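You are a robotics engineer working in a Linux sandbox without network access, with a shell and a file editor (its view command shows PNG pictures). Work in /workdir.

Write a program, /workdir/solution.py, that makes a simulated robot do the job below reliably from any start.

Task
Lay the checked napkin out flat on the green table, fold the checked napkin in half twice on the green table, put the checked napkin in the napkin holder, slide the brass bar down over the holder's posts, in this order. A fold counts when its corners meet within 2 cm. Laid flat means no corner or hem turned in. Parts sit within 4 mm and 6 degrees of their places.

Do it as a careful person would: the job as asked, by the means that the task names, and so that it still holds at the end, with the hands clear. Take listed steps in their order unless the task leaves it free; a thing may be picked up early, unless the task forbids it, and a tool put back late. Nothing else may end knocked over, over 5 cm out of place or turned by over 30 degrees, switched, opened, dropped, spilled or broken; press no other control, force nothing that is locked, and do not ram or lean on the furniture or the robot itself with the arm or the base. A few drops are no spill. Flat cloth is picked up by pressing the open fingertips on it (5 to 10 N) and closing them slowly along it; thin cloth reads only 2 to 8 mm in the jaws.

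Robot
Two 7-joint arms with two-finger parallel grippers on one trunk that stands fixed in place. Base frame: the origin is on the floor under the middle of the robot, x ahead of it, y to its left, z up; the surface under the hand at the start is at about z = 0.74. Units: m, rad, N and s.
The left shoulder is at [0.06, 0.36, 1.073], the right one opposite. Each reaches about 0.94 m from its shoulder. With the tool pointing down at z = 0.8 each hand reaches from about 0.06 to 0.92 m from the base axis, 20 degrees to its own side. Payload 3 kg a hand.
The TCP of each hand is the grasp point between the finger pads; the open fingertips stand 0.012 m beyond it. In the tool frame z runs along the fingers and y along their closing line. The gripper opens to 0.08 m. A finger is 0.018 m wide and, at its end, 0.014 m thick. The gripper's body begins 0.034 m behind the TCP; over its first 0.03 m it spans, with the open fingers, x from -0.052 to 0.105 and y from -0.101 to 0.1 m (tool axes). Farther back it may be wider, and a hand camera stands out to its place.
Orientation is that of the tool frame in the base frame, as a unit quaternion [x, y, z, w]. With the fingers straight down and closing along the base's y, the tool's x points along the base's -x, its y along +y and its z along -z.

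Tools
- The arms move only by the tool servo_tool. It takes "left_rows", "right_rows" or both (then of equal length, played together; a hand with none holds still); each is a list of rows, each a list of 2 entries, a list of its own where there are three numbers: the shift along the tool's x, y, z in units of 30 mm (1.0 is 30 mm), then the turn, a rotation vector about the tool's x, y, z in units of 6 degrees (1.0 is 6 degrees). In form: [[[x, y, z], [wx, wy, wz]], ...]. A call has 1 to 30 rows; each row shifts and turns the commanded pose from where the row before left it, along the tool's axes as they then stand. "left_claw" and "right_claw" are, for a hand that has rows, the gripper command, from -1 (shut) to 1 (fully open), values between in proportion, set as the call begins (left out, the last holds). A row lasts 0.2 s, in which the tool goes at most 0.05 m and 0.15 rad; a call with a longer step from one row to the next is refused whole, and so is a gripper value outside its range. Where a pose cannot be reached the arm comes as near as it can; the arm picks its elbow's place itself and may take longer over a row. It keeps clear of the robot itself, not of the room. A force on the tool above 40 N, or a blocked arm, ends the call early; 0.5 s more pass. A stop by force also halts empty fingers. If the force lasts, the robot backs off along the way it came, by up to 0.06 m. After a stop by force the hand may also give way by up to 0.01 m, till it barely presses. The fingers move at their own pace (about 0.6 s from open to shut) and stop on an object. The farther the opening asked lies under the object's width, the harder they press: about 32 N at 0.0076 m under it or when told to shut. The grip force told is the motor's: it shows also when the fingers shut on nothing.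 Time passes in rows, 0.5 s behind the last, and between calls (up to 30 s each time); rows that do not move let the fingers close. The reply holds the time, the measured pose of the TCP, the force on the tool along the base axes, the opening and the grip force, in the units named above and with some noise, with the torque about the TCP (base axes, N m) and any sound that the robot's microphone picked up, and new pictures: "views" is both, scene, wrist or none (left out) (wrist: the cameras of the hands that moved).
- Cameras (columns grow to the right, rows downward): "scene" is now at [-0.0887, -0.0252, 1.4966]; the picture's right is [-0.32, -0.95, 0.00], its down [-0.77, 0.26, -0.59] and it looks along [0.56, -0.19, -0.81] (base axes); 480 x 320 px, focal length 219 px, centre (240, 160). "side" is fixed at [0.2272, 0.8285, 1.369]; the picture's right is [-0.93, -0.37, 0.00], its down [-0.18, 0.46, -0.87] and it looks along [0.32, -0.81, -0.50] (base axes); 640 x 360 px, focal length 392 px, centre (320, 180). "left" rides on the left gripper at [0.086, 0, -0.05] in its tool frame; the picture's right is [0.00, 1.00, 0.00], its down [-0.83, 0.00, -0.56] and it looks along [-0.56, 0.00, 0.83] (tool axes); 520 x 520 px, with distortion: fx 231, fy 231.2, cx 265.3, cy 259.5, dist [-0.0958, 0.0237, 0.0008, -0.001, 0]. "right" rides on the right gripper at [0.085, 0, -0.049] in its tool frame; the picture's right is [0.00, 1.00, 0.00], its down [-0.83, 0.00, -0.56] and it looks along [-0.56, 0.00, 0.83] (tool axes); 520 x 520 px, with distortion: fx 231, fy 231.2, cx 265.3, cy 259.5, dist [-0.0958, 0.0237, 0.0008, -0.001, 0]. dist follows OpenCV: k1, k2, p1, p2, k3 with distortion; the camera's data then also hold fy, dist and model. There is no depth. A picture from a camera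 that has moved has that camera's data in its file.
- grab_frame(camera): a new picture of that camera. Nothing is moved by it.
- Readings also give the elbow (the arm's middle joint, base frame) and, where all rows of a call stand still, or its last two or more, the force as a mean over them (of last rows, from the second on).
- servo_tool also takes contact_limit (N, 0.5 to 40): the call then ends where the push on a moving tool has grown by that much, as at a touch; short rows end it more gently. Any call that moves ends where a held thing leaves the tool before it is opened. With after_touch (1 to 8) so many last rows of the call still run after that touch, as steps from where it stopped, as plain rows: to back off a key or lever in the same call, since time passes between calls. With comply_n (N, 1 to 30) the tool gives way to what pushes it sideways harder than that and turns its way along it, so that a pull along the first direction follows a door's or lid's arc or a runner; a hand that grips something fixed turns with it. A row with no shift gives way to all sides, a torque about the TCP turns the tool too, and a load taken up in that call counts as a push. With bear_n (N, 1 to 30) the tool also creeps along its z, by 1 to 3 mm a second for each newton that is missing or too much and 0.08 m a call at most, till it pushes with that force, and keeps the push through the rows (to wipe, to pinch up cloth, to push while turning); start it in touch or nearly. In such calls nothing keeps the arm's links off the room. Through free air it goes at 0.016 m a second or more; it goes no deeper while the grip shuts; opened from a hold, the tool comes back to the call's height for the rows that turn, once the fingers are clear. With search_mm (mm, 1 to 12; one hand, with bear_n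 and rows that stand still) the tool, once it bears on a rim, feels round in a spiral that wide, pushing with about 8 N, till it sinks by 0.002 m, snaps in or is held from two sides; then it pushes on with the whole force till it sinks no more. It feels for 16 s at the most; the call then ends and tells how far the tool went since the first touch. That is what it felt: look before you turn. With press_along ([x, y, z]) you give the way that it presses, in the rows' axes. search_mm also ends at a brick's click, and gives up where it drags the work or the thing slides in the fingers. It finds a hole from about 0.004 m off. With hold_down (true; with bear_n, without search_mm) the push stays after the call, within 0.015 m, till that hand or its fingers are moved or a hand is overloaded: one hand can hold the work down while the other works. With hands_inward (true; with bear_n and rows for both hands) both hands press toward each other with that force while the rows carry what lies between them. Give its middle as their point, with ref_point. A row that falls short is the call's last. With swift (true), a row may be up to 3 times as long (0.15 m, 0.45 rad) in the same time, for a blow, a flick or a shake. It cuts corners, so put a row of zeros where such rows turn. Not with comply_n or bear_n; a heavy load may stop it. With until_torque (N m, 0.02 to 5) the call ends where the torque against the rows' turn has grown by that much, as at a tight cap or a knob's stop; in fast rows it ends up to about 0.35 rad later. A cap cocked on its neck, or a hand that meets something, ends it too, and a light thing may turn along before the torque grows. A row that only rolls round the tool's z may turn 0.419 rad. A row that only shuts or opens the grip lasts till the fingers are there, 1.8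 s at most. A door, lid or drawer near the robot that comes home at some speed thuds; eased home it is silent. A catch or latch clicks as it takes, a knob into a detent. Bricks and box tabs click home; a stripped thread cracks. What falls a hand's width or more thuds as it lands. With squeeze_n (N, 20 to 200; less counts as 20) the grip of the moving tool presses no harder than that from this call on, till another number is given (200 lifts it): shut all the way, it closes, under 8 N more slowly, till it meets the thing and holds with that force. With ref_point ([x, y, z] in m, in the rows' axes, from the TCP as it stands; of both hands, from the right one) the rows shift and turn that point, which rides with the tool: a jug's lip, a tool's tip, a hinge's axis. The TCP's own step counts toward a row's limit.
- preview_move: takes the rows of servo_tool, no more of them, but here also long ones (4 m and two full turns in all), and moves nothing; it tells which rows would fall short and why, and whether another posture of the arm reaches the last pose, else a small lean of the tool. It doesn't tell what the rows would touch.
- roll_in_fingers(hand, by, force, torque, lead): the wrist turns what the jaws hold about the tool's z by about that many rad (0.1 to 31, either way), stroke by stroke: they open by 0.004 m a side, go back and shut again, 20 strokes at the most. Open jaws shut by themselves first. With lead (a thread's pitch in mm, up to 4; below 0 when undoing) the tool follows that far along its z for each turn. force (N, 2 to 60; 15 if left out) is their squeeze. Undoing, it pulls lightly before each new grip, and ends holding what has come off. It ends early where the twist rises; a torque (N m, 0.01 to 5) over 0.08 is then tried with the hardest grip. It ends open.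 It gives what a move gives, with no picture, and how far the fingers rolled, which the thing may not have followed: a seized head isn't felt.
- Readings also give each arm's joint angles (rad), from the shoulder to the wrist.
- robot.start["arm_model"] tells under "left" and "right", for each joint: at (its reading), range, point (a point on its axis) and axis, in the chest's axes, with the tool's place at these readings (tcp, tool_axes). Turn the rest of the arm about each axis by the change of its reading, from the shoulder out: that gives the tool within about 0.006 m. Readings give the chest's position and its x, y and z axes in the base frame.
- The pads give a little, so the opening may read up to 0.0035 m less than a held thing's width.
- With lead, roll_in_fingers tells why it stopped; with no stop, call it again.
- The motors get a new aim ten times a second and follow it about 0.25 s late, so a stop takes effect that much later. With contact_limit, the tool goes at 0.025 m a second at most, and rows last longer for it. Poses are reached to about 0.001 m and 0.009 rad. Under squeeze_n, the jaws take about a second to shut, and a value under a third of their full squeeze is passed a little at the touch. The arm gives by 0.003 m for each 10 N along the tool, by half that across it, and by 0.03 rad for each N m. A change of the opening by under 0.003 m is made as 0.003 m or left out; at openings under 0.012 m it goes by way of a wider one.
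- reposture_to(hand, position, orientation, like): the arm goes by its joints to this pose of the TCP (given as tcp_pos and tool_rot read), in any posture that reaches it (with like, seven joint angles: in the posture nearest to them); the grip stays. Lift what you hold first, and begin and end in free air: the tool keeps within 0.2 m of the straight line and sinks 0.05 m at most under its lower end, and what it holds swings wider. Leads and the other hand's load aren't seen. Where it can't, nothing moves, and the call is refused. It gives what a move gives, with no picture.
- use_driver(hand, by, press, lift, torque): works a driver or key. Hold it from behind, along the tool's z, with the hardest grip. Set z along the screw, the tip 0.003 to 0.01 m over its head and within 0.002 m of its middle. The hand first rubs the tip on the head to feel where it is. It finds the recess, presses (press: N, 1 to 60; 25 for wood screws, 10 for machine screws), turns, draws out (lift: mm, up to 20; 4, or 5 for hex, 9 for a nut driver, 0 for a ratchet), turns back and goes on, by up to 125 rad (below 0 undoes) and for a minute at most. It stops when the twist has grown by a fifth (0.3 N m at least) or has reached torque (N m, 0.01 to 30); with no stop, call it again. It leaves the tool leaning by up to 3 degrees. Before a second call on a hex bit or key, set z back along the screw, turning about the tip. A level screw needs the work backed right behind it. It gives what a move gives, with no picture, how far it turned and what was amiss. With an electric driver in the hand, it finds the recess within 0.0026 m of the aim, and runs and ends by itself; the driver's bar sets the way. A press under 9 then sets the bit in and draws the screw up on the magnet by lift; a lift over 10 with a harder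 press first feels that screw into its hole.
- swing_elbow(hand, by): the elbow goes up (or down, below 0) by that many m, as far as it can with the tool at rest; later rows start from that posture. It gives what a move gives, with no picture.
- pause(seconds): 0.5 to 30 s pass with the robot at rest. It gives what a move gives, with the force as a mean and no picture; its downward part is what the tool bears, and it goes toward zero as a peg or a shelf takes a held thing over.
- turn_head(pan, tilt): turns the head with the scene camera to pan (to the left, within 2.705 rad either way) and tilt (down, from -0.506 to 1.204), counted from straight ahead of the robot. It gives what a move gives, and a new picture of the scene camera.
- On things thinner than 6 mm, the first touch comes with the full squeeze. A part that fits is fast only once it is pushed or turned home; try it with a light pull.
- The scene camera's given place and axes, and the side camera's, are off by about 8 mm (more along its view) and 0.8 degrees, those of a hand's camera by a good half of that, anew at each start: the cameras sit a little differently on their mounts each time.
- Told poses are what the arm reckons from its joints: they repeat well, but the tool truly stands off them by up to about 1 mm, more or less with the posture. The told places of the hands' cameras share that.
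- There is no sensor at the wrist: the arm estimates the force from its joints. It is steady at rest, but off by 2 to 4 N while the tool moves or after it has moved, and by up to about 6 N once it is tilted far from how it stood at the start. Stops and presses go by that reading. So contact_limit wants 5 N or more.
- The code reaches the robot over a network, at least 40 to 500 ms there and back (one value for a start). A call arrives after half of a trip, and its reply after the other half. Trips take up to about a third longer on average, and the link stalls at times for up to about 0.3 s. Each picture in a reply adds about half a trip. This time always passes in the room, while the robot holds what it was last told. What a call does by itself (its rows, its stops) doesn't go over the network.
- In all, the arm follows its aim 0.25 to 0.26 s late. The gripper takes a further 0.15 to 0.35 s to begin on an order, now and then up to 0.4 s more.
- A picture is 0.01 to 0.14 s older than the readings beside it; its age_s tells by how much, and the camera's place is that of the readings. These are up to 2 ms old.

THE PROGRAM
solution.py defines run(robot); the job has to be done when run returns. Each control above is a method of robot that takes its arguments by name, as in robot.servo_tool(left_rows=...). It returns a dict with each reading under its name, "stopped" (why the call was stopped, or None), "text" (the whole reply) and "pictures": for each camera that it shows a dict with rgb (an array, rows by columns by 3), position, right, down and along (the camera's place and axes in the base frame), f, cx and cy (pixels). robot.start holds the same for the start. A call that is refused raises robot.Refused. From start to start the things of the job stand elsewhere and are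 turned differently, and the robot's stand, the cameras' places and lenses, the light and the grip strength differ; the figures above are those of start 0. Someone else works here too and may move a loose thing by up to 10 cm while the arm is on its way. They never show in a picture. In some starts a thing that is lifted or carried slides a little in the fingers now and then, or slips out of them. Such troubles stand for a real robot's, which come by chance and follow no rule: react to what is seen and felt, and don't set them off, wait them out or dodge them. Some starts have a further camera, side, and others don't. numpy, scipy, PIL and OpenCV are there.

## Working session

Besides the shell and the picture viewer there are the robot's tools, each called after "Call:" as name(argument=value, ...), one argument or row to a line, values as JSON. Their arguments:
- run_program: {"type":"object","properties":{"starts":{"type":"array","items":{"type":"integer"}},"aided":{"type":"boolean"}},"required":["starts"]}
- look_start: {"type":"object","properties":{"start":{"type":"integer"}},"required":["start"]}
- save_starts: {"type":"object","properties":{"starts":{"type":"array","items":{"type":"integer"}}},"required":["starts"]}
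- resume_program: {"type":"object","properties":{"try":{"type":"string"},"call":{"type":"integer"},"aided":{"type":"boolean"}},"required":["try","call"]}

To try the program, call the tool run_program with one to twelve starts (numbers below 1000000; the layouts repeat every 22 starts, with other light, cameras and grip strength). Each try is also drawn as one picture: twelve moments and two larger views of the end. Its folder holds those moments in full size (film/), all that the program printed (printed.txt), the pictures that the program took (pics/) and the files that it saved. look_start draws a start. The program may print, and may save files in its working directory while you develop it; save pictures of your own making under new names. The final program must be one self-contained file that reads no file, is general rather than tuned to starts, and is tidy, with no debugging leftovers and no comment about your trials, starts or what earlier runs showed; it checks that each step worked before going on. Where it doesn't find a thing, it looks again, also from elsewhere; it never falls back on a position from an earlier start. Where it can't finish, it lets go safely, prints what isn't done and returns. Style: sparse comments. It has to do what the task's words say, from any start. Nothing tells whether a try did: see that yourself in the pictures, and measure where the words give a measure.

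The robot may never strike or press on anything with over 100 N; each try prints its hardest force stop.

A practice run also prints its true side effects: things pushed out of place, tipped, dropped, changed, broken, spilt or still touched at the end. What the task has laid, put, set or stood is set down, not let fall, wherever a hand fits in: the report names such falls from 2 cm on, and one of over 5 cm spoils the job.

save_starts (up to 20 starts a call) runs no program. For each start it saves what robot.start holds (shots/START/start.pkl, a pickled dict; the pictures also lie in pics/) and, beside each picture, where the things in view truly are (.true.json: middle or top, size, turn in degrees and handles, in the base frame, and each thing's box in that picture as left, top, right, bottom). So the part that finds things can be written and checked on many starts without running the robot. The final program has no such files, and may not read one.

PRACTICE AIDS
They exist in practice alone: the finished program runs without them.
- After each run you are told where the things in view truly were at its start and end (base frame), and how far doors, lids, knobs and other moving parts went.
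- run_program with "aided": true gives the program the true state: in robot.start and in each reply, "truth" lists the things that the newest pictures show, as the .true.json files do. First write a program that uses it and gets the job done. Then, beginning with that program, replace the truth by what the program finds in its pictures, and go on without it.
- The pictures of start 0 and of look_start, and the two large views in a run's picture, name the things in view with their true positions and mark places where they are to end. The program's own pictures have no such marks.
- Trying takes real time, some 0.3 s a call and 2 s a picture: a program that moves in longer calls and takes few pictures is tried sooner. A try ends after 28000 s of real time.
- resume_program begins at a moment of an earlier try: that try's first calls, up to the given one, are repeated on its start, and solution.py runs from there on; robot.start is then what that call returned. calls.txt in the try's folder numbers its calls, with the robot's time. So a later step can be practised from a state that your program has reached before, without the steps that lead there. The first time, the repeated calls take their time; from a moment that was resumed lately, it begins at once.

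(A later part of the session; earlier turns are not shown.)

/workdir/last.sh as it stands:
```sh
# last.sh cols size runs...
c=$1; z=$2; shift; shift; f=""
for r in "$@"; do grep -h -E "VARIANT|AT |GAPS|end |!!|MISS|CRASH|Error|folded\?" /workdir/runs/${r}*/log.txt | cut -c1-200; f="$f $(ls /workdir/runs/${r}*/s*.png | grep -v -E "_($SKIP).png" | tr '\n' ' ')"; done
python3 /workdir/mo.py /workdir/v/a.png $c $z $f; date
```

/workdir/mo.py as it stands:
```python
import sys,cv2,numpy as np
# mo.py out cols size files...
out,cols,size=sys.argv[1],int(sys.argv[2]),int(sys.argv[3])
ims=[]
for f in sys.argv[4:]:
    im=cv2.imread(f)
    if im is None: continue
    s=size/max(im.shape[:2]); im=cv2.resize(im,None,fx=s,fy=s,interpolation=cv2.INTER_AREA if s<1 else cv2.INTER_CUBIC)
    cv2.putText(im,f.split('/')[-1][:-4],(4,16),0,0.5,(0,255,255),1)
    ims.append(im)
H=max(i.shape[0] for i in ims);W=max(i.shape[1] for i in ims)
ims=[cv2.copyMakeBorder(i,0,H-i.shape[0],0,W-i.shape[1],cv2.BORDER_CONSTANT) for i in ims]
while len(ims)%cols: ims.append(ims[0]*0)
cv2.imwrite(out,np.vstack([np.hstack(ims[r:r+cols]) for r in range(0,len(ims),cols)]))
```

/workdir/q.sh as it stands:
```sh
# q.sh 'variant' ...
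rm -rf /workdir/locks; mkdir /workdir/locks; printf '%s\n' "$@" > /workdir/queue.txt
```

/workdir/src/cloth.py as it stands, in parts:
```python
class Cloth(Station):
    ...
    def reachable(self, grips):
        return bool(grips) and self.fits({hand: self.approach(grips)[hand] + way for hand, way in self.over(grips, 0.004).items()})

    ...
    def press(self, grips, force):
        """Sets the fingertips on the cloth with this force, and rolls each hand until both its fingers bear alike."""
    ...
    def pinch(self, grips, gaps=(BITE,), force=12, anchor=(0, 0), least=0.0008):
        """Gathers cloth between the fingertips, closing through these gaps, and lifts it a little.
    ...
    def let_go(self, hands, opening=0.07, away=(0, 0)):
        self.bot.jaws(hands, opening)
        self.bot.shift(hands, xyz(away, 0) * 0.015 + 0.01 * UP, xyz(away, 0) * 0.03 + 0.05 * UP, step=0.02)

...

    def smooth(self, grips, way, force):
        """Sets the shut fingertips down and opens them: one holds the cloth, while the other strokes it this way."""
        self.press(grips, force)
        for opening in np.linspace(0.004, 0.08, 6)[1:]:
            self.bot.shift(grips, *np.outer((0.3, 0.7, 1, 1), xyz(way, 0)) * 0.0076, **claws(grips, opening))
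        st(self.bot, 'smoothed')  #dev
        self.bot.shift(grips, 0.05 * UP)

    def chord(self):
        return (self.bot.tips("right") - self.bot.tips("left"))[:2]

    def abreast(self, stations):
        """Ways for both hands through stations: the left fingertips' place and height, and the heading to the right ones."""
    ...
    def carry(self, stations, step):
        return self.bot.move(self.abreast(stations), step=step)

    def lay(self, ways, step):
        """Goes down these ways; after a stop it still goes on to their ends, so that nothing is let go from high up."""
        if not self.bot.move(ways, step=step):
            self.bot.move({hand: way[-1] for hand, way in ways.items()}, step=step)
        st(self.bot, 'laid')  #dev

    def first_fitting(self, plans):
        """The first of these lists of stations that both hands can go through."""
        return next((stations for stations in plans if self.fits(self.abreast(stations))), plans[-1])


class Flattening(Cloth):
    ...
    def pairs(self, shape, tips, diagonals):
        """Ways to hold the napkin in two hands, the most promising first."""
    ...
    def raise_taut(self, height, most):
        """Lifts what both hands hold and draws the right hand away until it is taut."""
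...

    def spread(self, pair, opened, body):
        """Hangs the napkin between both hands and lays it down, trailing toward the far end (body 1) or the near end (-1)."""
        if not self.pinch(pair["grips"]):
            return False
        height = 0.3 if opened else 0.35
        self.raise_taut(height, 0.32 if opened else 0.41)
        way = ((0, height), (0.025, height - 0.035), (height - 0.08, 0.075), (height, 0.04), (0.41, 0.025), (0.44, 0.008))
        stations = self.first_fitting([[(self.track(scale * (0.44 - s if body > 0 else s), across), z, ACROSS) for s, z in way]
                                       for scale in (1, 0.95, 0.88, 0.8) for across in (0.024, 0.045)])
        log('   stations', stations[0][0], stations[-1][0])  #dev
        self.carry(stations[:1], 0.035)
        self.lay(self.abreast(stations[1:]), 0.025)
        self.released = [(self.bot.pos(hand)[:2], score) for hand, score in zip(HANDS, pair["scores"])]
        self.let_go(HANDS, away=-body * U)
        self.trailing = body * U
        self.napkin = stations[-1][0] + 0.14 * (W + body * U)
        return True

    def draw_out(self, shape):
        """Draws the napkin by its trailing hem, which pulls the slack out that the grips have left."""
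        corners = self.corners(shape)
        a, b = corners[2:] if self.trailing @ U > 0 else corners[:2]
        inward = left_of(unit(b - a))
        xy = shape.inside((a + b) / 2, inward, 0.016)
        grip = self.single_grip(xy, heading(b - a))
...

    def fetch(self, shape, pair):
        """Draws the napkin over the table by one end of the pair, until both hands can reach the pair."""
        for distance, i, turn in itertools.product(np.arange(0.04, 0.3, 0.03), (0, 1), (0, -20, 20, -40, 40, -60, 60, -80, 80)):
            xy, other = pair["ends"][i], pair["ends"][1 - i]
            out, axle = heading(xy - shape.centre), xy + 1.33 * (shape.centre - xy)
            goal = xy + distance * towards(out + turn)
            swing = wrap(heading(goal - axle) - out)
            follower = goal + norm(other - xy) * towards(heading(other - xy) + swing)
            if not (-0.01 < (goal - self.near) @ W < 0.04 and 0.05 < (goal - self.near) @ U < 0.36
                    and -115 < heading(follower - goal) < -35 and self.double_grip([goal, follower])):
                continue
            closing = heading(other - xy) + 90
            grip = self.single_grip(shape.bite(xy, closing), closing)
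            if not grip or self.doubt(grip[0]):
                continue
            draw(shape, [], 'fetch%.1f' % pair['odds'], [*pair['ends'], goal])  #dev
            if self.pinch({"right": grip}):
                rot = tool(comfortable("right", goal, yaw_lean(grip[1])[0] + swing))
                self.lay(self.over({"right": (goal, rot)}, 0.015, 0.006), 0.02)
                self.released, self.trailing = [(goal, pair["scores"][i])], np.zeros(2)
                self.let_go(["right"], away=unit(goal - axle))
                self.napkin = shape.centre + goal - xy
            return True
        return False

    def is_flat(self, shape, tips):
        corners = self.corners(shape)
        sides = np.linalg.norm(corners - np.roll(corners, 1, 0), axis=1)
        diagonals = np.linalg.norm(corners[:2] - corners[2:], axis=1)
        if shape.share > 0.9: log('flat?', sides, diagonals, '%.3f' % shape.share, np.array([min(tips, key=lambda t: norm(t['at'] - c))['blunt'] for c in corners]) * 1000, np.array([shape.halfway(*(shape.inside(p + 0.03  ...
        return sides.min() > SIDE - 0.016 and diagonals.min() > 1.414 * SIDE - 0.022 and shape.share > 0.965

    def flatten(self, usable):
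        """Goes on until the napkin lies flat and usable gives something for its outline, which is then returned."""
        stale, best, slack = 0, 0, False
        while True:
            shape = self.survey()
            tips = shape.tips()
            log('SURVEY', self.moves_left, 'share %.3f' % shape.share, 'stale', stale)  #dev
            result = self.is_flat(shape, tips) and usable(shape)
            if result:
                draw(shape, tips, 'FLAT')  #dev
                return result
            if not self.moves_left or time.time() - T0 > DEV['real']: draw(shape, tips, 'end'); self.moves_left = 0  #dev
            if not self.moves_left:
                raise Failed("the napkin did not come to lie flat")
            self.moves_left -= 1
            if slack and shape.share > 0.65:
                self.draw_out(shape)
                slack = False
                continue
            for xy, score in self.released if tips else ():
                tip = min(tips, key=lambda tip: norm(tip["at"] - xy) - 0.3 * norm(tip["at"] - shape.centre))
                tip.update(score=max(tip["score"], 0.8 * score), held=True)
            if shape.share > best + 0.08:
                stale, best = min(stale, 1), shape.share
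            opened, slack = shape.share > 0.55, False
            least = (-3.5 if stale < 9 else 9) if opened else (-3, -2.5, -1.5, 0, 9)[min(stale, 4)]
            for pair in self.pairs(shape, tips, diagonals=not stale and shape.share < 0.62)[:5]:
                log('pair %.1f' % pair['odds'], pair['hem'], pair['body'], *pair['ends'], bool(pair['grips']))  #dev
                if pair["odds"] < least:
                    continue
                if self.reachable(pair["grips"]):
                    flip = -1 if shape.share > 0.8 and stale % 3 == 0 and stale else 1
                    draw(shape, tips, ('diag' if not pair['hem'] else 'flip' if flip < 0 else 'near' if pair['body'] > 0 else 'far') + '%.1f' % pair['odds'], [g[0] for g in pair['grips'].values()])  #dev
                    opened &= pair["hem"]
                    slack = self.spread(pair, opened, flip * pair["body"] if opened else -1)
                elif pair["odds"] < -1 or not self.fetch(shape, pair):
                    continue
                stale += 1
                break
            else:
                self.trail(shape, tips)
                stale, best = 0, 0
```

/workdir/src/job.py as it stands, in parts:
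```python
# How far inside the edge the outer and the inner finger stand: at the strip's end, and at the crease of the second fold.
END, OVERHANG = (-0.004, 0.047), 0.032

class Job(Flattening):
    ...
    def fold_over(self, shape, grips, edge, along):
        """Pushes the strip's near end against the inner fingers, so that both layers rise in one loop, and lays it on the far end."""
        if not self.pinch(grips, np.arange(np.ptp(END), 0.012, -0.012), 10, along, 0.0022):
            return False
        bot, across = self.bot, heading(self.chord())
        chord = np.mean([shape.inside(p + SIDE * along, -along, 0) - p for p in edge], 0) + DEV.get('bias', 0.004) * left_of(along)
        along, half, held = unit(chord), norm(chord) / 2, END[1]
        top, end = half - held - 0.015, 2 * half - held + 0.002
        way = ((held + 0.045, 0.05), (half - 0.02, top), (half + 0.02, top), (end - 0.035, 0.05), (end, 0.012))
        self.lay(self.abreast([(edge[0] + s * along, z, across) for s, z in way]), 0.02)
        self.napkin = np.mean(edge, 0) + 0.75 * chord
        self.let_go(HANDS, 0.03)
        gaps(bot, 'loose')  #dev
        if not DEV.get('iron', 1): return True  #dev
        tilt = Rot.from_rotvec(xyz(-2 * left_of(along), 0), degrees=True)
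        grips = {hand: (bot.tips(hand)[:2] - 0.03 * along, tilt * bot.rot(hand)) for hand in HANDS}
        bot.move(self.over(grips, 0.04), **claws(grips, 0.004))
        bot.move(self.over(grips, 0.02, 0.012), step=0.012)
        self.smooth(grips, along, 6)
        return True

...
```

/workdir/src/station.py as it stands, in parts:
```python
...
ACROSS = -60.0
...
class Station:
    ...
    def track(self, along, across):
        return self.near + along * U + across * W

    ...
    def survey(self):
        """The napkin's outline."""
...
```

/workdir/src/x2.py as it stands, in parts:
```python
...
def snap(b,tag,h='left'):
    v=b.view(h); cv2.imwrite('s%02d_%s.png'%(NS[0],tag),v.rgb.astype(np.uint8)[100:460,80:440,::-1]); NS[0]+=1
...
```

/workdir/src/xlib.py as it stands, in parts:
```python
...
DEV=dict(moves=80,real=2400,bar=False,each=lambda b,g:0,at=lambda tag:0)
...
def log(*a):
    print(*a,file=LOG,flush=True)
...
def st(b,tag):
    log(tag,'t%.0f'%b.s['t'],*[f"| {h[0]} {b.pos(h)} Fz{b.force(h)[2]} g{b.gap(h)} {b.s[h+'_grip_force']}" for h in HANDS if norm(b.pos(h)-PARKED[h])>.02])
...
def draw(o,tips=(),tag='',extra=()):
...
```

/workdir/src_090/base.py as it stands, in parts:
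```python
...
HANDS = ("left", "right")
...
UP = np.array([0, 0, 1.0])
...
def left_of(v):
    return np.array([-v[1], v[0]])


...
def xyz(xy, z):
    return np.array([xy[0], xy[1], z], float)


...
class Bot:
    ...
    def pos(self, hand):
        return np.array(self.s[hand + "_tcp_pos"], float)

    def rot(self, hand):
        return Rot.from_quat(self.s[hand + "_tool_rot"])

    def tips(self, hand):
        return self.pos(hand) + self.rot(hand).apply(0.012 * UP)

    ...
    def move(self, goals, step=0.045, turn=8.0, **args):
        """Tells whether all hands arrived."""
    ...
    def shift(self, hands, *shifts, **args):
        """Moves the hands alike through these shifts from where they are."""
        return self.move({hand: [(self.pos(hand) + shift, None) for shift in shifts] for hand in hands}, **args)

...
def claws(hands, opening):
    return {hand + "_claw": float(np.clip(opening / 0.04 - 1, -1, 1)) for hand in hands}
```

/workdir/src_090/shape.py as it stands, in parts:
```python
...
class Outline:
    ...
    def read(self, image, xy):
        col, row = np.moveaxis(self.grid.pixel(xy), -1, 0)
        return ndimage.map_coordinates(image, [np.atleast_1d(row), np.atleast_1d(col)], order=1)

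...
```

View /workdir/v/a.png

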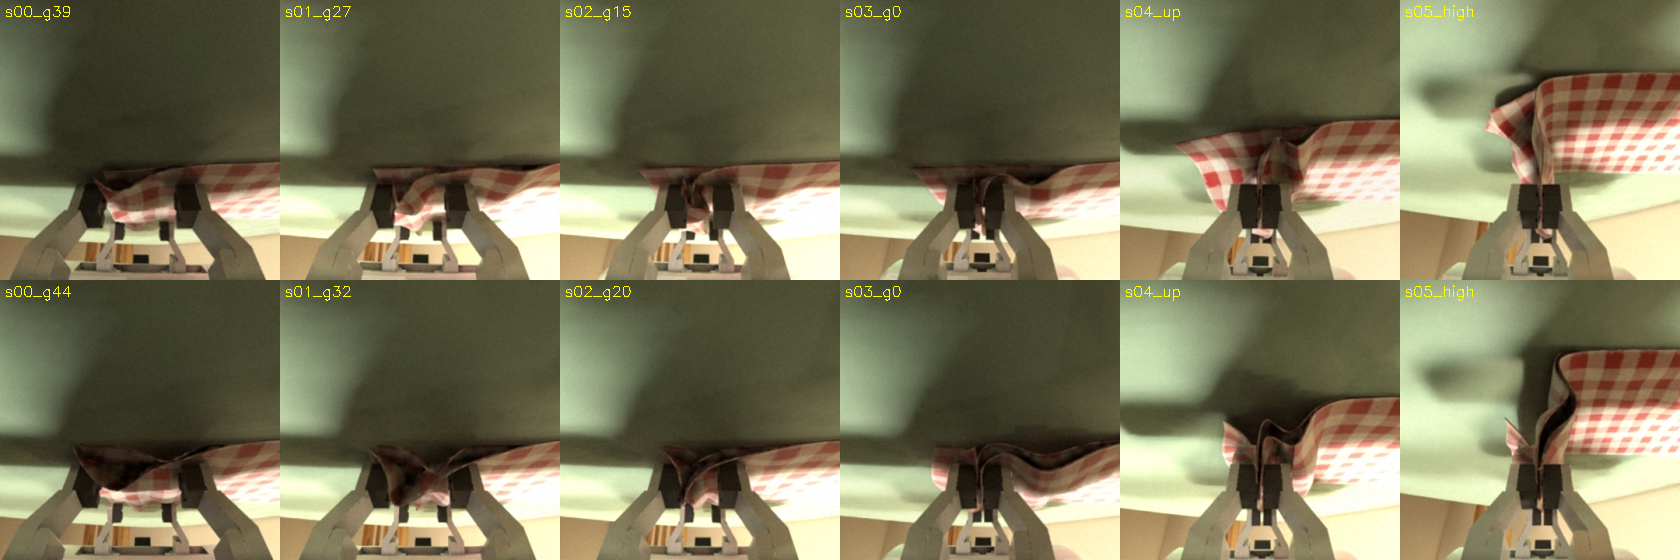

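```bash
cd /workdir; for d in runs/0[4-7]*; do v=$(grep -h VARIANT $d/log.txt 2>/dev/null | cut -c13-130); [ -n "$v" ] && echo "$(basename $d | cut -c1-3) $v => $(grep -h -E 'GAPS' $d/log.txt | tail -1 | cut -c9-100) $(grep -h ^lift $d/log.txt | grep -o 'g0.00..' | tr '\n' ' ')"; done
```

```text
041 hang(j,*plough(j,sh,.055),end=-.055) =>  {(1, 0): [7.0, 5.0, 0.0], (2, 0): [28.0, 12.0, 0.0], (2, 1): [21.0, 6.0, 0.0], (3, 0): [12. 
042 hang(j,*plough(j,sh,.072),end=-.045) =>  {(1, 0): [7.0, 5.0, 0.0], (2, 0): [28.0, 12.0, 0.0], (2, 1): [21.0, 6.0, 0.0], (3, 0): [12. 
043 ramp(j,*plough(j,to_far(j,sh),.034)) =>  {(1, 0): [7.0, 5.0, 0.0], (2, 0): [28.0, 12.0, 0.0], (2, 1): [21.0, 6.0, 0.0], (3, 0): [12. 
057 fold2(j,gaps=(.08,.055,.035,.08,.055,.035,.02),forces=(16,12)) => FOLDED max 37 10[20, 18, -4] 20[30, 23, -4] 21[10, 5, 0] 30[14, 12, 11] 31[-5, -7, 15] 32[-1 g0.0032 g0.0024 
058 only(j,gaps=(.058,.04,.03,.02,.012),forces=(16,12)) => hang max 43 10[-13, 16, -15] 20[11, -4, -16] 21[24, -20, -1] 30[25, -4, -4] 31[38, -20, 11]  g0.0032 g0.0018 
059 only(j,gaps=(.08,.055,.035,.028,.02,.012),forces=(30,12)) => hang max 39 10[-8, 17, -15] 20[17, 13, -15] 21[24, -4, 0] 30[30, 8, 4] 31[38, -9, 19] 32[13, g0.0032 g0.0035 
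060 solo(j,gaps=(.08,.055,.035,.02),forces=(12,)) => FOLDED max 62 10[4, -6, 0] 20[38, 46, 0] 21[34, 52, 0] 30[37, 25, 3] 31[33, 31, 3] 32[-1, -2 g0.0035 
061 solo(j,both=True,gaps=(.08,.055,.035,.02),forces=(16,12)) => FOLDED max 100 10[20, 79, 15] 20[28, 96, -3] 21[7, 17, -18] 31[0, 100, -18] 32[-8, 83, 0] to g0.0028 g0.0032 
062 tab(j,go=False) =>  g0.0024 
063 about(j); tab2(j) =>  g0.0024 g0.0024 
064 ends(j,sense=-1) => FOLDED max 23 10[9, -2, 0] 20[23, 4, 20] 21[14, 6, 20] 30[15, 6, 17] 31[6, 8, 17] 32[-8, 2,  g0.0028 g0.0038 
065 ends(j,sense=-1,over=.03) => FOLDED max 25 10[9, 2, 0] 30[-15, 10, 18] 31[-24, 8, 18] top 0.777 at [0.433, -0.398] g0.0021 g0.0032 
066 ends(j,sense=-1,over=.045) => FOLDED max 11 10[10, -3, 0] 20[11, -1, 17] 21[1, 2, 17] 30[9, 3, 15] 31[-1, 5, 15] 32[-2, 3, g0.0028 g0.0024 
067 ends(j,sense=-1,zend=.012) => FOLDED max 12 10[10, -2, 0] 20[12, 2, 10] 21[1, 4, 10] 30[9, 0, 10] 31[-1, 2, 10] 32[-2, -2, g0.0028 g0.0024 
068 second(j); j.stow(); j.seat_bar(); gaps(b,"END") => END max 29 10[-17, 7, 2] 20[11, 1, 10] 21[28, -7, 8] 30[-4, 3, 12] 31[13, -4, 10] 32[-15, 3, g0.0038 g0.0024 g0.0046 g0.0024 
069 take(j) =>  
070 take(j,reach=.036) =>  
071 take(j,"near",.045) => FOLDED max 87 10[32, 81, 0] 20[0, 0, 17] 21[-32, -81, 17] 30[-4, 5, 9] 31[-36, -76, 9] 32[-4 g0.0038 g0.0053 
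072 take(j,step=.006,every=3) => FOLDED max 36 10[-21, 22, 0] 20[4, -3, 7] 21[25, -26, 7] 30[-8, 4, 8] 31[13, -19, 8] 32[-12, g0.0059 g0.0038 
073 take(j,reach=.036) => 0.000 max 24 10[10, -3, 0] 20[22, -9, 8] 21[13, -6, 8] 30[5, 4, 10] 31[-5, 6, 10] 32[-18, 13 g0.0021 g0.0021 
074 take(j,reach=.075,every=9) => FOLDED max 49 10[-2, 3, 1] 20[-44, -7, 12] 21[-43, -10, 11] 30[-46, 17, 0] 31[-44, 15, -1] 3 g0.0046 g0.0038 
075 apex(j) => FOLDED max 44 10[30, -10, 2] 20[0, -4, 15] 21[-30, 7, 13] 30[-13, -3, 16] 31[-43, 7, 14] 32[ g0.0024 
076 j.stow() => STOWED max 29 10[5, -10, 0] 20[-10, 6, 10] 21[-16, 15, 10] 30[-2, 19, 0] 31[-7, 28, 0] 32[9, g0.0063 g0.0038 
077 rev(j) => FOLDED max 11 10[7, 4, 0] 20[-2, 11, 10] 21[-8, 7, 10] 30[0, 10, 8] 31[-7, 6, 8] 32[1, 0, -2 g0.0049 g0.0049 
078 rev(j,on=-.004,opening=.079) => FOLDED max 14 10[4, 0, 0] 20[9, 1, 8] 21[5, 1, 8] 30[-1, 11, 12] 31[-4, 11, 12] 32[-10, 11,  g0.0059 g0.0038 
```

```bash
cd /workdir; sh q.sh 'pl(j,force=20,pics=0)' 'pl(j,(.004,.05),20,pics=0)' 'pl(j,(.011,.05),20,pics=0)' 'pl(j,(-.004,.047),10,inset=.01,pics=0)'
```

```text
(no output)
```

Call:
resume_program(
  try="102_start2",
  call=279,
  aided=true,
)

```text
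start 2: the program ran to its end; ended at 631 s after 21 calls; force stops 0; side effects: check napkin is still touched; picture: runs/105_start2/film.png
truly, at the start (base frame, m): checked napkin middle [0.547, -0.731, 0.76], its own corners [[0.65, -0.701, 0.741], [0.567, -0.777, 0.741], [0.573, -0.781, 0.778], [0.492, -0.62, 0.741]], 26% lying open; green table top [0.596, -0.3, 0.74], turned -90.0 degrees; napkin holder top [0.442, -0.02, 0.756], turned -90.0 degrees; brass bar middle [0.277, -0.02, 0.757], turned -90.0 degrees; napkin holder middle [0.442, -0.02, 0.784], turned -90.0 degrees; slim maple board middle [0.405, -0.02, 0.745], turned -90.0 degrees
truly, at the end (base frame, m): checked napkin middle [0.638, -0.291, 0.755], its own corners [[0.525, -0.286, 0.83], [0.525, -0.284, 0.801], [0.714, -0.143, 0.741], [0.708, -0.144, 0.752]], 39% lying open; green table top [0.596, -0.3, 0.74], turned -90.0 degrees; napkin holder top [0.442, -0.02, 0.756], turned -90.0 degrees; brass bar middle [0.277, -0.02, 0.757], turned -90.0 degrees; napkin holder middle [0.442, -0.02, 0.784], turned -90.0 degrees; slim maple board middle [0.405, -0.02, 0.745], turned -90.0 degrees
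```

Call:
resume_program(
  try="102_start2",
  call=279,
  aided=true,
)

```text
start 2: the program ran to its end; ended at 627 s after 17 calls; force stops 0; side effects: check napkin is still touched; picture: runs/106_start2/film.png
truly, at the start (base frame, m): checked napkin middle [0.547, -0.731, 0.76], its own corners [[0.65, -0.701, 0.741], [0.567, -0.777, 0.741], [0.573, -0.781, 0.778], [0.492, -0.62, 0.741]], 26% lying open; green table top [0.596, -0.3, 0.74], turned -90.0 degrees; napkin holder top [0.442, -0.02, 0.756], turned -90.0 degrees; brass bar middle [0.277, -0.02, 0.757], turned -90.0 degrees; napkin holder middle [0.442, -0.02, 0.784], turned -90.0 degrees; slim maple board middle [0.405, -0.02, 0.745], turned -90.0 degrees
truly, at the end (base frame, m): checked napkin middle [0.64, -0.287, 0.756], its own corners [[0.528, -0.282, 0.804], [0.528, -0.282, 0.799], [0.714, -0.14, 0.741], [0.708, -0.141, 0.752]], 38% lying open; green table top [0.596, -0.3, 0.74], turned -90.0 degrees; napkin holder top [0.442, -0.02, 0.756], turned -90.0 degrees; brass bar middle [0.277, -0.02, 0.757], turned -90.0 degrees; napkin holder middle [0.442, -0.02, 0.784], turned -90.0 degrees; slim maple board middle [0.405, -0.02, 0.745], turned -90.0 degrees
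```

Call:
resume_program(
  try="102_start2",
  call=279,
  aided=true,
)

```text
start 2: the program ran to its end; ended at 631 s after 22 calls; force stops 0; side effects: none; picture: runs/107_start2/film.png
truly, at the start (base frame, m): checked napkin middle [0.547, -0.731, 0.76], its own corners [[0.65, -0.701, 0.741], [0.567, -0.777, 0.741], [0.573, -0.781, 0.778], [0.492, -0.62, 0.741]], 26% lying open; green table top [0.596, -0.3, 0.74], turned -90.0 degrees; napkin holder top [0.442, -0.02, 0.756], turned -90.0 degrees; brass bar middle [0.277, -0.02, 0.757], turned -90.0 degrees; napkin holder middle [0.442, -0.02, 0.784], turned -90.0 degrees; slim maple board middle [0.405, -0.02, 0.745], turned -90.0 degrees
truly, at the end (base frame, m): checked napkin middle [0.626, -0.297, 0.743], its own corners [[0.461, -0.332, 0.742], [0.456, -0.331, 0.741], [0.713, -0.141, 0.741], [0.7, -0.142, 0.753]], 48% lying open; green table top [0.596, -0.3, 0.74], turned -90.0 degrees; napkin holder top [0.442, -0.02, 0.756], turned -90.0 degrees; brass bar middle [0.277, -0.02, 0.757], turned -90.0 degrees; napkin holder middle [0.442, -0.02, 0.784], turned -90.0 degrees; slim maple board middle [0.405, -0.02, 0.745], turned -90.0 degrees
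```

Call:
resume_program(
  try="102_start2",
  call=279,
  aided=true,
)

```text
start 2: the program ran to its end; ended at 628 s after 18 calls; force stops 0; side effects: check napkin is still touched; picture: runs/108_start2/film.png
truly, at the start (base frame, m): checked napkin middle [0.547, -0.731, 0.76], its own corners [[0.65, -0.701, 0.741], [0.567, -0.777, 0.741], [0.573, -0.781, 0.778], [0.492, -0.62, 0.741]], 26% lying open; green table top [0.596, -0.3, 0.74], turned -90.0 degrees; napkin holder top [0.442, -0.02, 0.756], turned -90.0 degrees; brass bar middle [0.277, -0.02, 0.757], turned -90.0 degrees; napkin holder middle [0.442, -0.02, 0.784], turned -90.0 degrees; slim maple board middle [0.405, -0.02, 0.745], turned -90.0 degrees
truly, at the end (base frame, m): checked napkin middle [0.638, -0.293, 0.755], its own corners [[0.522, -0.29, 0.786], [0.509, -0.37, 0.741], [0.714, -0.142, 0.741], [0.708, -0.143, 0.752]], 41% lying open; green table top [0.596, -0.3, 0.74], turned -90.0 degrees; napkin holder top [0.442, -0.02, 0.756], turned -90.0 degrees; brass bar middle [0.277, -0.02, 0.757], turned -90.0 degrees; napkin holder middle [0.442, -0.02, 0.784], turned -90.0 degrees; slim maple board middle [0.405, -0.02, 0.745], turned -90.0 degrees
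```

```bash
cd /workdir; SKIP=xx sh last.sh 4 330 105 106 107 108; grep -h touch runs/10[5-8]*/log.txt
```

```text
=== VARIANT pl(j,force=20,pics=0)
AT t629 | l [ 0.512 -0.315  0.775] Fz1.7 g0.0021 43.4 | r [ 0.583 -0.414  0.777] Fz0.2 g0.0028 42.8
   AT up [65, 22, 21] [65, 20, 51] [325, 28, 12] [330, 25, 1] tips [66, 0, 23] g 0.0021 top 0.791 max 266
   AT high [94, 21, 61] [93, 20, 90] [325, 28, 12] [330, 25, 1] tips [95, 0, 63] g 0.0021 top 0.83 max 237
=== VARIANT pl(j,(.004,.05),20,pics=0)
AT t624 | l [ 0.513 -0.313  0.776] Fz2.3 g0.0024 14.3 | r [ 0.586 -0.413  0.779] Fz0.3 g0.0018 43.3
   AT up [66, 20, 20] [66, 20, 25] [326, 28, 12] [331, 25, 1] tips [67, 0, 25] g 0.0024 top 0.781 max 265
   AT high [97, 20, 59] [97, 20, 64] [326, 28, 12] [331, 25, 1] tips [97, 0, 64] g 0.0024 top 0.821 max 234
=== VARIANT pl(j,(.011,.05),20,pics=0)
   !! 16 servo_tool 623.7 stopped in row 4 (right hand): the held thing left the tool; the commanded pose is now the measured one
MISS
AT t629 | l [ 0.483 -0.334  0.81 ] Fz1.5 g0.0385 0.0 | r [ 0.556 -0.435  0.811] Fz0.7 g0.0388 0.1
   AT up [10, 22, 1] [14, 19, 2] [319, 32, 13] [330, 25, 1] tips [30, 0, 59] g 0.0385 top 0.762 max 320
   AT high [10, 22, 1] [14, 19, 2] [319, 32, 13] [330, 25, 1] tips [60, 1, 99] g 0.0385 top 0.762 max 320
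=== VARIANT pl(j,(-.004,.047),10,inset=.01,pics=0)
AT t626 | l [ 0.505 -0.306  0.781] Fz2.7 g0.0018 43.2 | r [ 0.584 -0.415  0.782] Fz1.3 g0.0032 42.9
   AT up [6, -8, 5] [57, 6, 6] [324, 17, 12] [330, 14, 1] tips [65, 0, 30] g 0.0018 top 0.787 max 325
   AT high [31, -51, 1] [87, 6, 46] [324, 17, 12] [330, 14, 1] tips [95, 1, 70] g 0.0018 top 0.827 max 306
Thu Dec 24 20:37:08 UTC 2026
touch4 [ 24. -19.] t616 | l [ 0.476 -0.342  0.756] Fz17.5 g0.0508 0.0 | r [ 0.548 -0.44   0.755] Fz20.8 g0.0508 0.1
touch4 [ 8. -3.] t616 | l [ 0.481 -0.337  0.757] Fz17.9 g0.0458 0.6 | r [ 0.553 -0.437  0.755] Fz19.4 g0.0458 0.5
touch6 [9. 2.] t618 | l [ 0.484 -0.336  0.757] Fz18.9 g0.0395 0.1 | r [ 0.555 -0.435  0.756] Fz19.3 g0.0385 0.1
touch4 [  5. -17.] t616 | l [ 0.471 -0.331  0.757] Fz9.1 g0.0508 0.7 | r [ 0.548 -0.44   0.755] Fz9.0 g0.0508 0.1
```

View /workdir/v/a.png

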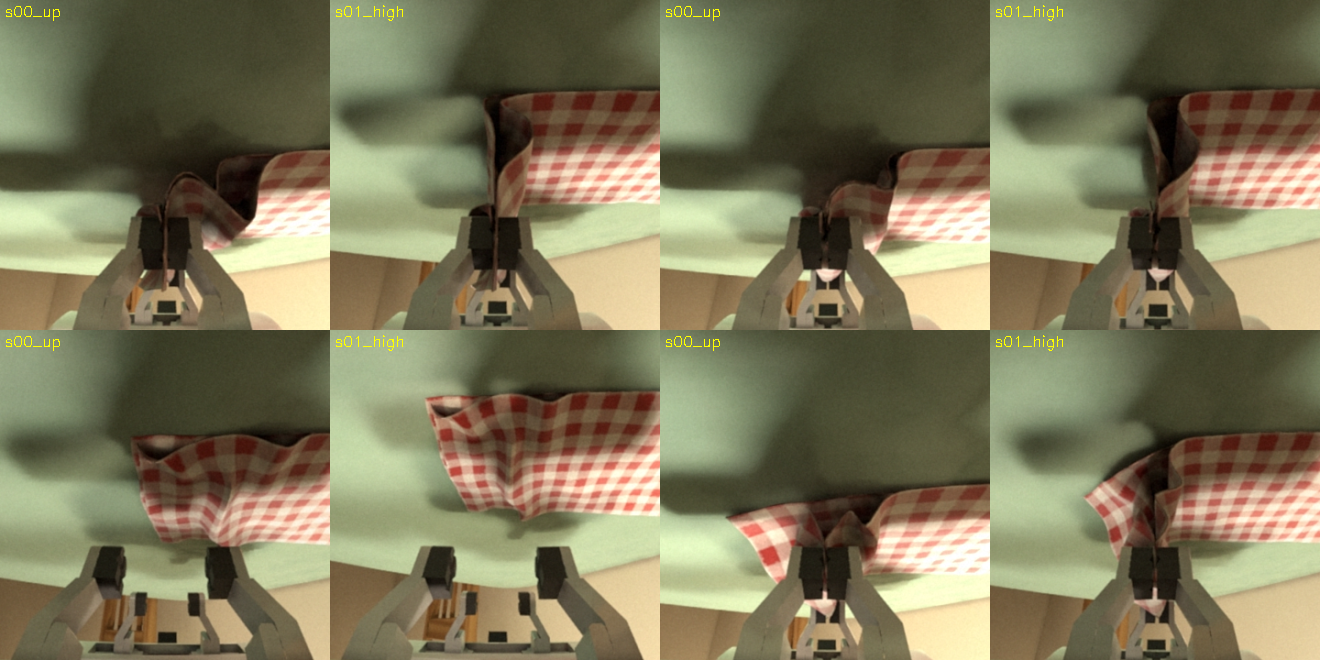

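```bash
cd /workdir; sed -i 's/(-0.004, 0.047), 0.032/(0.003, 0.052), 0.032/; s/-0.012), 10, along, 0.0022)/-0.012), 20, along)/' src/job.py; python3 mk.py x2 guard; sh q.sh 'j.napkin=np.array([.626,-.297]); j.fold_strip() and stow(j,210)'
```

```text
(no output)
```

Call:
resume_program(
  try="102_start2",
  call=279,
  aided=true,
)

```text
start 2: the program ran to its end; ended at 755 s after 86 calls; force stops 0; side effects: none; picture: runs/109_start2/film.png
truly, at the start (base frame, m): checked napkin middle [0.547, -0.731, 0.76], its own corners [[0.65, -0.701, 0.741], [0.567, -0.777, 0.741], [0.573, -0.781, 0.778], [0.492, -0.62, 0.741]], 26% lying open; green table top [0.596, -0.3, 0.74], turned -90.0 degrees; napkin holder top [0.442, -0.02, 0.756], turned -90.0 degrees; brass bar middle [0.277, -0.02, 0.757], turned -90.0 degrees; napkin holder middle [0.442, -0.02, 0.784], turned -90.0 degrees; slim maple board middle [0.405, -0.02, 0.745], turned -90.0 degrees
truly, at the end (base frame, m): checked napkin middle [0.439, -0.019, 0.759], its own corners [[0.524, -0.094, 0.758], [0.507, -0.094, 0.757], [0.517, -0.094, 0.76], [0.523, -0.092, 0.76]], 26% lying open; green table top [0.596, -0.3, 0.74], turned -90.0 degrees; napkin holder top [0.442, -0.02, 0.756], turned -90.0 degrees; brass bar middle [0.277, -0.02, 0.757], turned -90.0 degrees; napkin holder middle [0.442, -0.02, 0.784], turned -90.0 degrees; slim maple board middle [0.405, -0.02, 0.745], turned -90.0 degrees
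```

```bash
cd /workdir; SKIP=xx sh last.sh 5 320 109; grep -E "off|PREV|lift" runs/109*/log.txt; python3 mo.py v/a.png 6 270 runs/109*/d*.png runs/109*/s*.png
```

```text
=== VARIANT j.napkin=np.array([.626,-.297]); j.fold_strip() and stow(j,210)
folded? 0.1722 0.3431 fill 0.967
   GAPS FOLDED max 9 10[8, -4, 0] 32[-6, -4, 11] top 0.753 at [0.626, -0.297]
   GAPS loose max 37 10[-13, 5, 6] 20[23, -5, -10] 21[36, -10, -16] 30[18, -9, -2] 31[31, -14, -8] 32[-5, -4, 8] top 0.776 at [0.696, -0.245]
folded? 0.1747 0.1772 fill 0.930
   GAPS FOLDED max 15 10[8, 5, 6] 20[13, -4, -5] 21[5, -9, -11] 30[8, -10, -2] 31[0, -15, -8] 32[-5, -6, 3] top 0.762 at [0.698, -0.242]
folded? 0.1769 0.1775 fill 0.923
   GAPS FOLDED max 13 10[-3, 7, 7] 20[4, 13, -5] 21[7, 6, -12] 30[10, 8, -2] 31[13, 2, -9] 32[6, -5, 3] top 0.762 at [0.693, -0.019]
folded? 0.1760 0.1766 fill 0.922
   GAPS FOLDED max 13 10[-6, 5, 5] 20[-4, 13, -7] 21[2, 8, -12] 30[4, 13, -4] 31[10, 8, -9] 32[8, 0, 3] top 0.761 at [0.694, -0.02]
   end 0.2986 depth 0.0845 turn -1.8
   AT before [294, 192, -2] [296, 196, -5] [306, 188, -12] [299, 184, -15] tips [225, 369, -12] g 0.0798 top 0.76 max 13
   AT shut [295, 194, -2] [296, 191, 0] [306, 188, -11] [299, 184, -15] tips [225, 323, -11] g 0.0024 top 0.764 max 13
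   AT hang [173, -51, 25] [186, -59, 8] [205, -66, 13] [225, -75, 24] tips [201, 1, 165] g 0.0024 top 0.944 max 57
   AT laid [66, -75, 0] [83, -75, 2] [82, -73, 4] [78, -75, 4] tips [-59, 1, 17] g 0.0024 top 0.794 max 17
   AT free [66, -75, 1] [83, -75, 2] [82, -73, 4] [76, -75, 4] tips [-100, 1, 85] g 0.0164 top 0.777 max 17
   GAPS STOWED max 17 10[-15, -9, -1] 20[-6, -4, 2] 21[9, 5, 3] 30[0, -2, 2] 31[15, 6, 3] 32[6, 1, 0] top 0.777 at [0.439, -0.019]
   AT end [66, -75, 1] [83, -75, 2] [82, -73, 4] [76, -75, 4] tips [-21, 369, 242] g 0.0801 top 0.777 max 17
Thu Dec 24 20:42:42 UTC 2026
   off [-2.     0.054] -0.8967299260648431
lift t625 | l [ 0.515 -0.311  0.776] Fz2.5 g0.0032 42.8 | r [ 0.588 -0.412  0.778] Fz0.5 g0.0021 42.9
```

View /workdir/v/a.png

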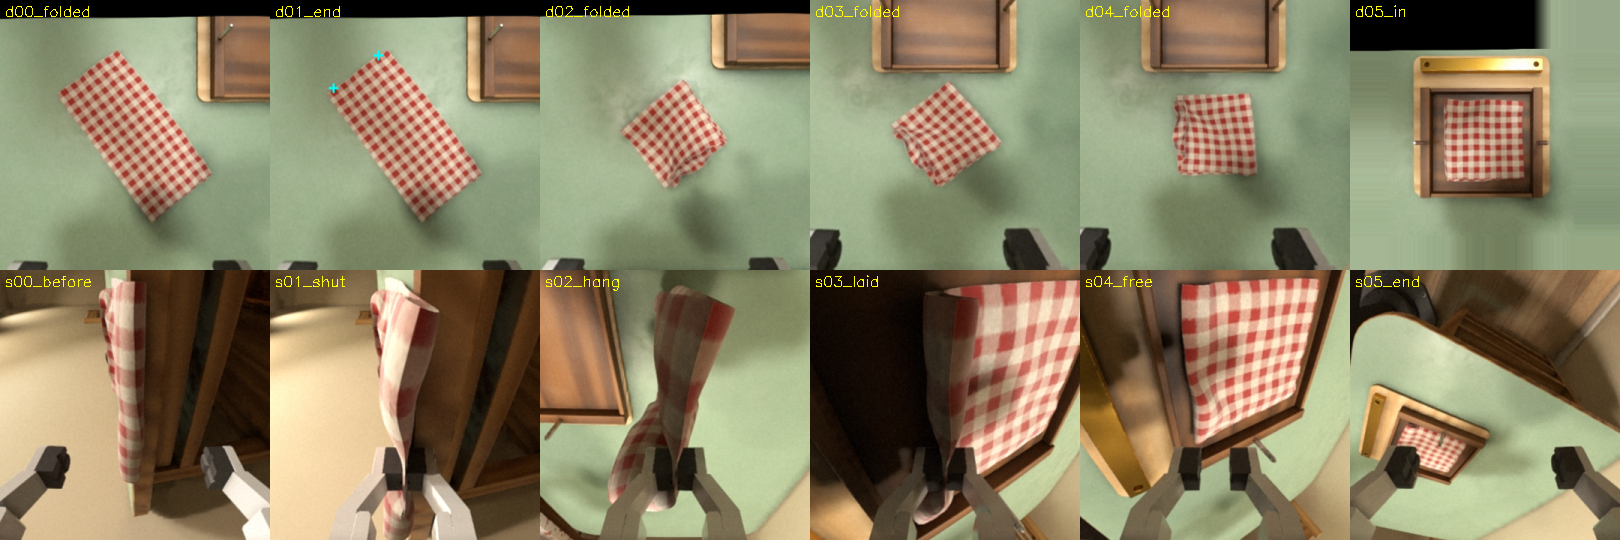

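```bash
cd /workdir; cp -r src src_109; python3 - <<'E'
def sub(f,a,b):
    s=open(f).read(); assert a in s,(f,a); open(f,'w').write(s.replace(a,b,1))
f='src/cloth.py'
s=open(f).read()
a=s.index('    def smooth('); b=s.index('    def chord(')
s=s[:a]+'''    def smooth(self, grips, way, force, slide=0):
        """Sets the shut fingertips down and opens them: one holds the cloth, while the other strokes it this way. Then both slide on."""
        self.press(grips, force)
        for opening in np.linspace(0.004, 0.08, 4)[1:]:
            self.bot.shift(grips, *np.outer((0.3, 0.7, 1, 1), xyz(way, 0)) * 0.0127, **claws(grips, opening))
        st(self.bot, 'smoothed')  #dev
        DEV['at']('opened')  #dev
        self.bot.shift(grips, xyz(way, 0) * slide, xyz(way, 0) * slide + 0.05 * UP, step=0.017)

'''+s[b:]
a=s.index('    def spread('); b=s.index('    def fetch(')
s=s[:a]+'''    def spread(self, pair, opened, body):
        """Hangs the napkin between both hands and lays it down, trailing toward the far end (body 1) or the near end (-1)."""
        if not self.pinch(pair["grips"]):
            return
        height = 0.3 if opened else 0.35
        self.raise_taut(height, 0.32 if opened else 0.41)
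        way = ((0, height), (0.025, height - 0.035), (height - 0.08, 0.08), (height, 0.05))
        way += DEV.get('way', ((0.36, 0.045), (0.335, 0.012))) if opened else ((0.41, 0.025), (0.44, 0.008))
        stations = self.first_fitting([[(self.track(0.44 * scale - s * scale if body > 0 else s * scale, across), z, ACROSS) for s, z in way]
                                       for scale in (1, 0.95, 0.88, 0.8) for across in (0.024, 0.045)])
        log('   stations', stations[0][0], stations[-1][0])  #dev
        self.carry(stations[:1], 0.035)
        DEV['at']('hang')  #dev
        self.lay(self.abreast(stations[1:]), 0.025)
        DEV['at']('laid')  #dev
        self.released = [(self.bot.pos(hand)[:2], score) for hand, score in zip(HANDS, pair["scores"])]
        if opened:
            self.smooth({hand: (self.bot.tips(hand)[:2], self.bot.rot(hand)) for hand in HANDS}, -body * U, DEV.get('force', 7), DEV.get('slide', 0.035))
        else:
            self.let_go(HANDS, away=-body * U)
        self.trailing = body * U
        self.napkin = stations[-1][0] + 0.14 * W + 0.08 * body * U

'''+s[b:]
s=s.replace('''            if slack and shape.share > 0.65:
                self.draw_out(shape)
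                slack = False
                continue
''','').replace('stale, best, slack = 0, 0, False','stale, best = 0, 0').replace('opened, slack = shape.share > 0.55, False','opened = shape.share > 0.55')
s=s.replace('''                    flip = -1 if shape.share > 0.8 and stale % 3 == 0 and stale else 1
''','').replace("'flip' if flip < 0 else ","").replace('slack = self.spread(pair, opened, flip * pair["body"] if opened else -1)','self.spread(pair, opened, pair["body"] if opened else -1)')
open(f,'w').write(s)
open('src/x2.py','a').write('''
def sp(j,*bodies,**dev):
    b=j.bot; DEV.update(dev); j.napkin=j.track(.2,.15)
    DEV['at']=lambda tag: snap(b,tag)
    for body in bodies:
        shape=j.survey(); tips=shape.tips(); j.is_flat(shape,tips)
        pair=next(p for p in j.pairs(shape,tips,False) if p['body']==body and j.reachable(p['grips']))
        draw(shape,tips,'b%d'%body,[g[0] for g in pair['grips'].values()]); j.spread(pair,True,body)
    shape=j.survey(); tips=shape.tips(); j.is_flat(shape,tips); draw(shape,tips,'end')
''')
E
python3 mk.py x2 guard; sh q.sh 'sp(j,1,-1)'
```

```text
(no output)
```

Call:
resume_program(
  try="024_start2",
  call=215,
  aided=true,
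)

```text
start 2: the program ran to its end; ended at 527 s after 32 calls; force stops 0; side effects: none; picture: runs/110_start2/film.png
truly, at the start (base frame, m): checked napkin middle [0.547, -0.731, 0.76], its own corners [[0.65, -0.701, 0.741], [0.567, -0.777, 0.741], [0.573, -0.781, 0.778], [0.492, -0.62, 0.741]], 26% lying open; green table top [0.596, -0.3, 0.74], turned -90.0 degrees; napkin holder top [0.442, -0.02, 0.756], turned -90.0 degrees; brass bar middle [0.277, -0.02, 0.757], turned -90.0 degrees; napkin holder middle [0.442, -0.02, 0.784], turned -90.0 degrees; slim maple board middle [0.405, -0.02, 0.745], turned -90.0 degrees
truly, at the end (base frame, m): checked napkin middle [0.493, -0.422, 0.744], its own corners [[0.541, -0.194, 0.741], [0.279, -0.369, 0.741], [0.443, -0.645, 0.741], [0.712, -0.478, 0.751]], 92% lying open; green table top [0.596, -0.3, 0.74], turned -90.0 degrees; napkin holder top [0.442, -0.02, 0.756], turned -90.0 degrees; brass bar middle [0.277, -0.02, 0.757], turned -90.0 degrees; napkin holder middle [0.442, -0.02, 0.784], turned -90.0 degrees
CRASH
```

```bash
cd /workdir; cut -c1-200 runs/110*/log.txt; python3 mo.py v/a.png 3 400 runs/110*/d*.png runs/110*/s*.png
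```

```text
=== VARIANT sp(j,1,-1)
     K call 2 real 830 [[0.625, -0.166, 0.741], [0.342, -0.332, 0.741], [0.496, -0.612, 0.741], [0.778, -0.461, 0.752]] 0.98 top 0.752
flat? [0.327 0.317 0.321 0.333] [0.458 0.46 ] 1.015 [4.661 4.274 2.954 3.141] [27.981 28.28  28.227 28.385]
touch3 [ 1. -2.] t486 | l [ 0.387 -0.326  0.756] Fz11.5 g0.0598 0.0 | r [ 0.521 -0.577  0.755] Fz12.3 g0.0598 0.4
shut t492 | l [ 0.386 -0.327  0.756] Fz11.6 g0.0024 20.7 | r [ 0.522 -0.577  0.755] Fz11.6 g0.0024 43.1
lift t493 | l [ 0.387 -0.325  0.78 ] Fz3.1 g0.0024 20.0 | r [ 0.52  -0.577  0.781] Fz-0.2 g0.0024 43.1
   !! 13 servo_tool 497.5 stopped in row 4 (right hand): the force on the tool changed by as much as was asked; the commanded pose now lies on the row's line, as far along as the tool got
   span 0.283
   stations [ 0.686 -0.152] [ 0.396 -0.319]
laid t508 | l [ 0.394 -0.318  0.767] Fz2.4 g0.0024 20.4 | r [ 0.539 -0.567  0.766] Fz-0.5 g0.0024 43.1
touch1 [-1.  3.] t512 | l [ 0.395 -0.318  0.757] Fz7.6 g0.0024 20.2 | r [ 0.539 -0.568  0.757] Fz5.7 g0.0024 42.9
smoothed t517 | l [ 0.361 -0.337  0.756] Fz5.3 g0.0794 0.0 | r [ 0.507 -0.587  0.756] Fz3.9 g0.0801 0.0
     K call 30 real 927 [[0.541, -0.194, 0.741], [0.279, -0.369, 0.741], [0.443, -0.645, 0.741], [0.712, -0.478, 0.751]] 0.92 top 0.763
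flat? [0.312 0.319 0.316 0.335] [0.449 0.458] 0.969 [5.568 5.48  2.019 2.522] [27.976 28.084 28.298 28.013]
CRASH Traceback (most recent call last):
  File "solution.py", line 1433, in run
    try: _run(robot)
         ~~~~^^^^^^^
  File "solution.py", line 1380, in run
    exec(variant(),globals(),dict(j=j,b=j.bot))
    ~~~~^^^^^^^^^^^^^^^^^^^^^^^^^^^^^^^^^^^^^^^
  File "<string>", line 1, in <module>
  File "solution.py", line 1427, in sp
    pair=next(p for p in j.pairs(shape,tips,False) if p['body']==body and j.reachable(p['grips']))
StopIteration
```

View /workdir/v/a.png

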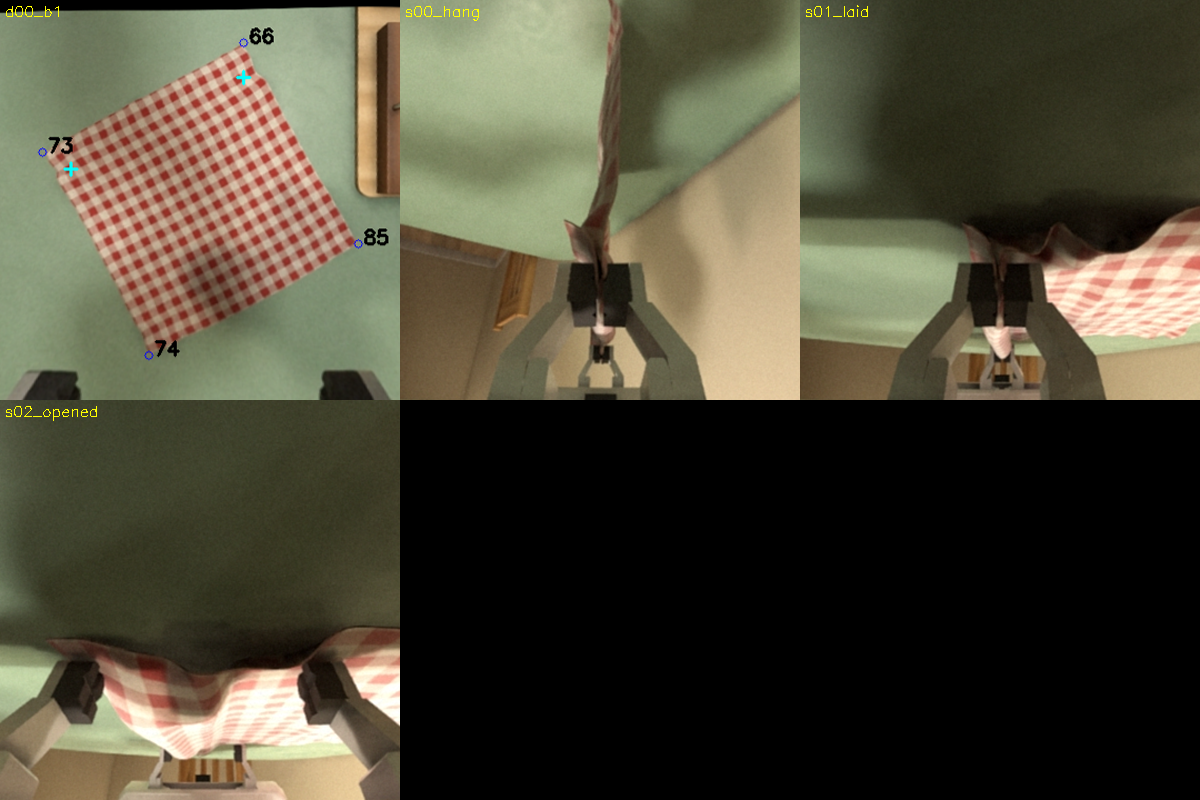

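```bash
cd /workdir; python3 - <<'E'
def sub(f,a,b):
    s=open(f).read(); assert a in s,(f,a); open(f,'w').write(s.replace(a,b,1))
f='src/cloth.py'
s=open(f).read()
a=s.index('    def smooth('); b=s.index('    def chord(')
s=s[:a]+'''    def smooth(self, grips, way, force, slide=0):
        """Sets the shut fingertips down and opens them: one holds the cloth, while the other strokes it this way and then draws it on."""
        bot, tilt, way = self.bot, Rot.from_rotvec(xyz(4 * left_of(way), 0), degrees=True), xyz(way, 0)
        self.press(grips, force)
        for opening in np.linspace(0.004, 0.08, 4)[1:]:
            bot.shift(grips, *np.outer((0.3, 0.7, 1, 1), way) * 0.0127, **claws(grips, opening))
        st(self.bot, 'smoothed')  #dev
        DEV['at']('opened')  #dev
        if slide:
            bot.move({hand: [(bot.pos(hand) + 0.0028 * UP + s * way, tilt * bot.rot(hand)) for s in (0, slide)] for hand in grips}, step=0.012)
            st(self.bot, 'slid')  #dev
        bot.shift(grips, 0.05 * UP, step=0.025)

'''+s[b:]
s=s.replace('''self.track(0.44 * scale - s * scale if body > 0 else s * scale, across)''','''self.track(scale * (0.44 - s if body > 0 else s + 0.04 * opened), across)''').replace('for across in (0.024, 0.045)])','for across in (0.04, 0.024, 0.055)])').replace("DEV.get('slide', 0.035)","DEV.get('slide', 0.05)")
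open(f,'w').write(s)
sub('src/x2.py',"        pair=next(","        [log(p['odds'],p['body'],bool(p['grips'])) for p in j.pairs(shape,tips,False)]; draw(shape,tips,'s')\n        pair=next(")
E
python3 mk.py x2 guard; sh q.sh 'sp(j,1,-1)'
```

```text
(no output)
```

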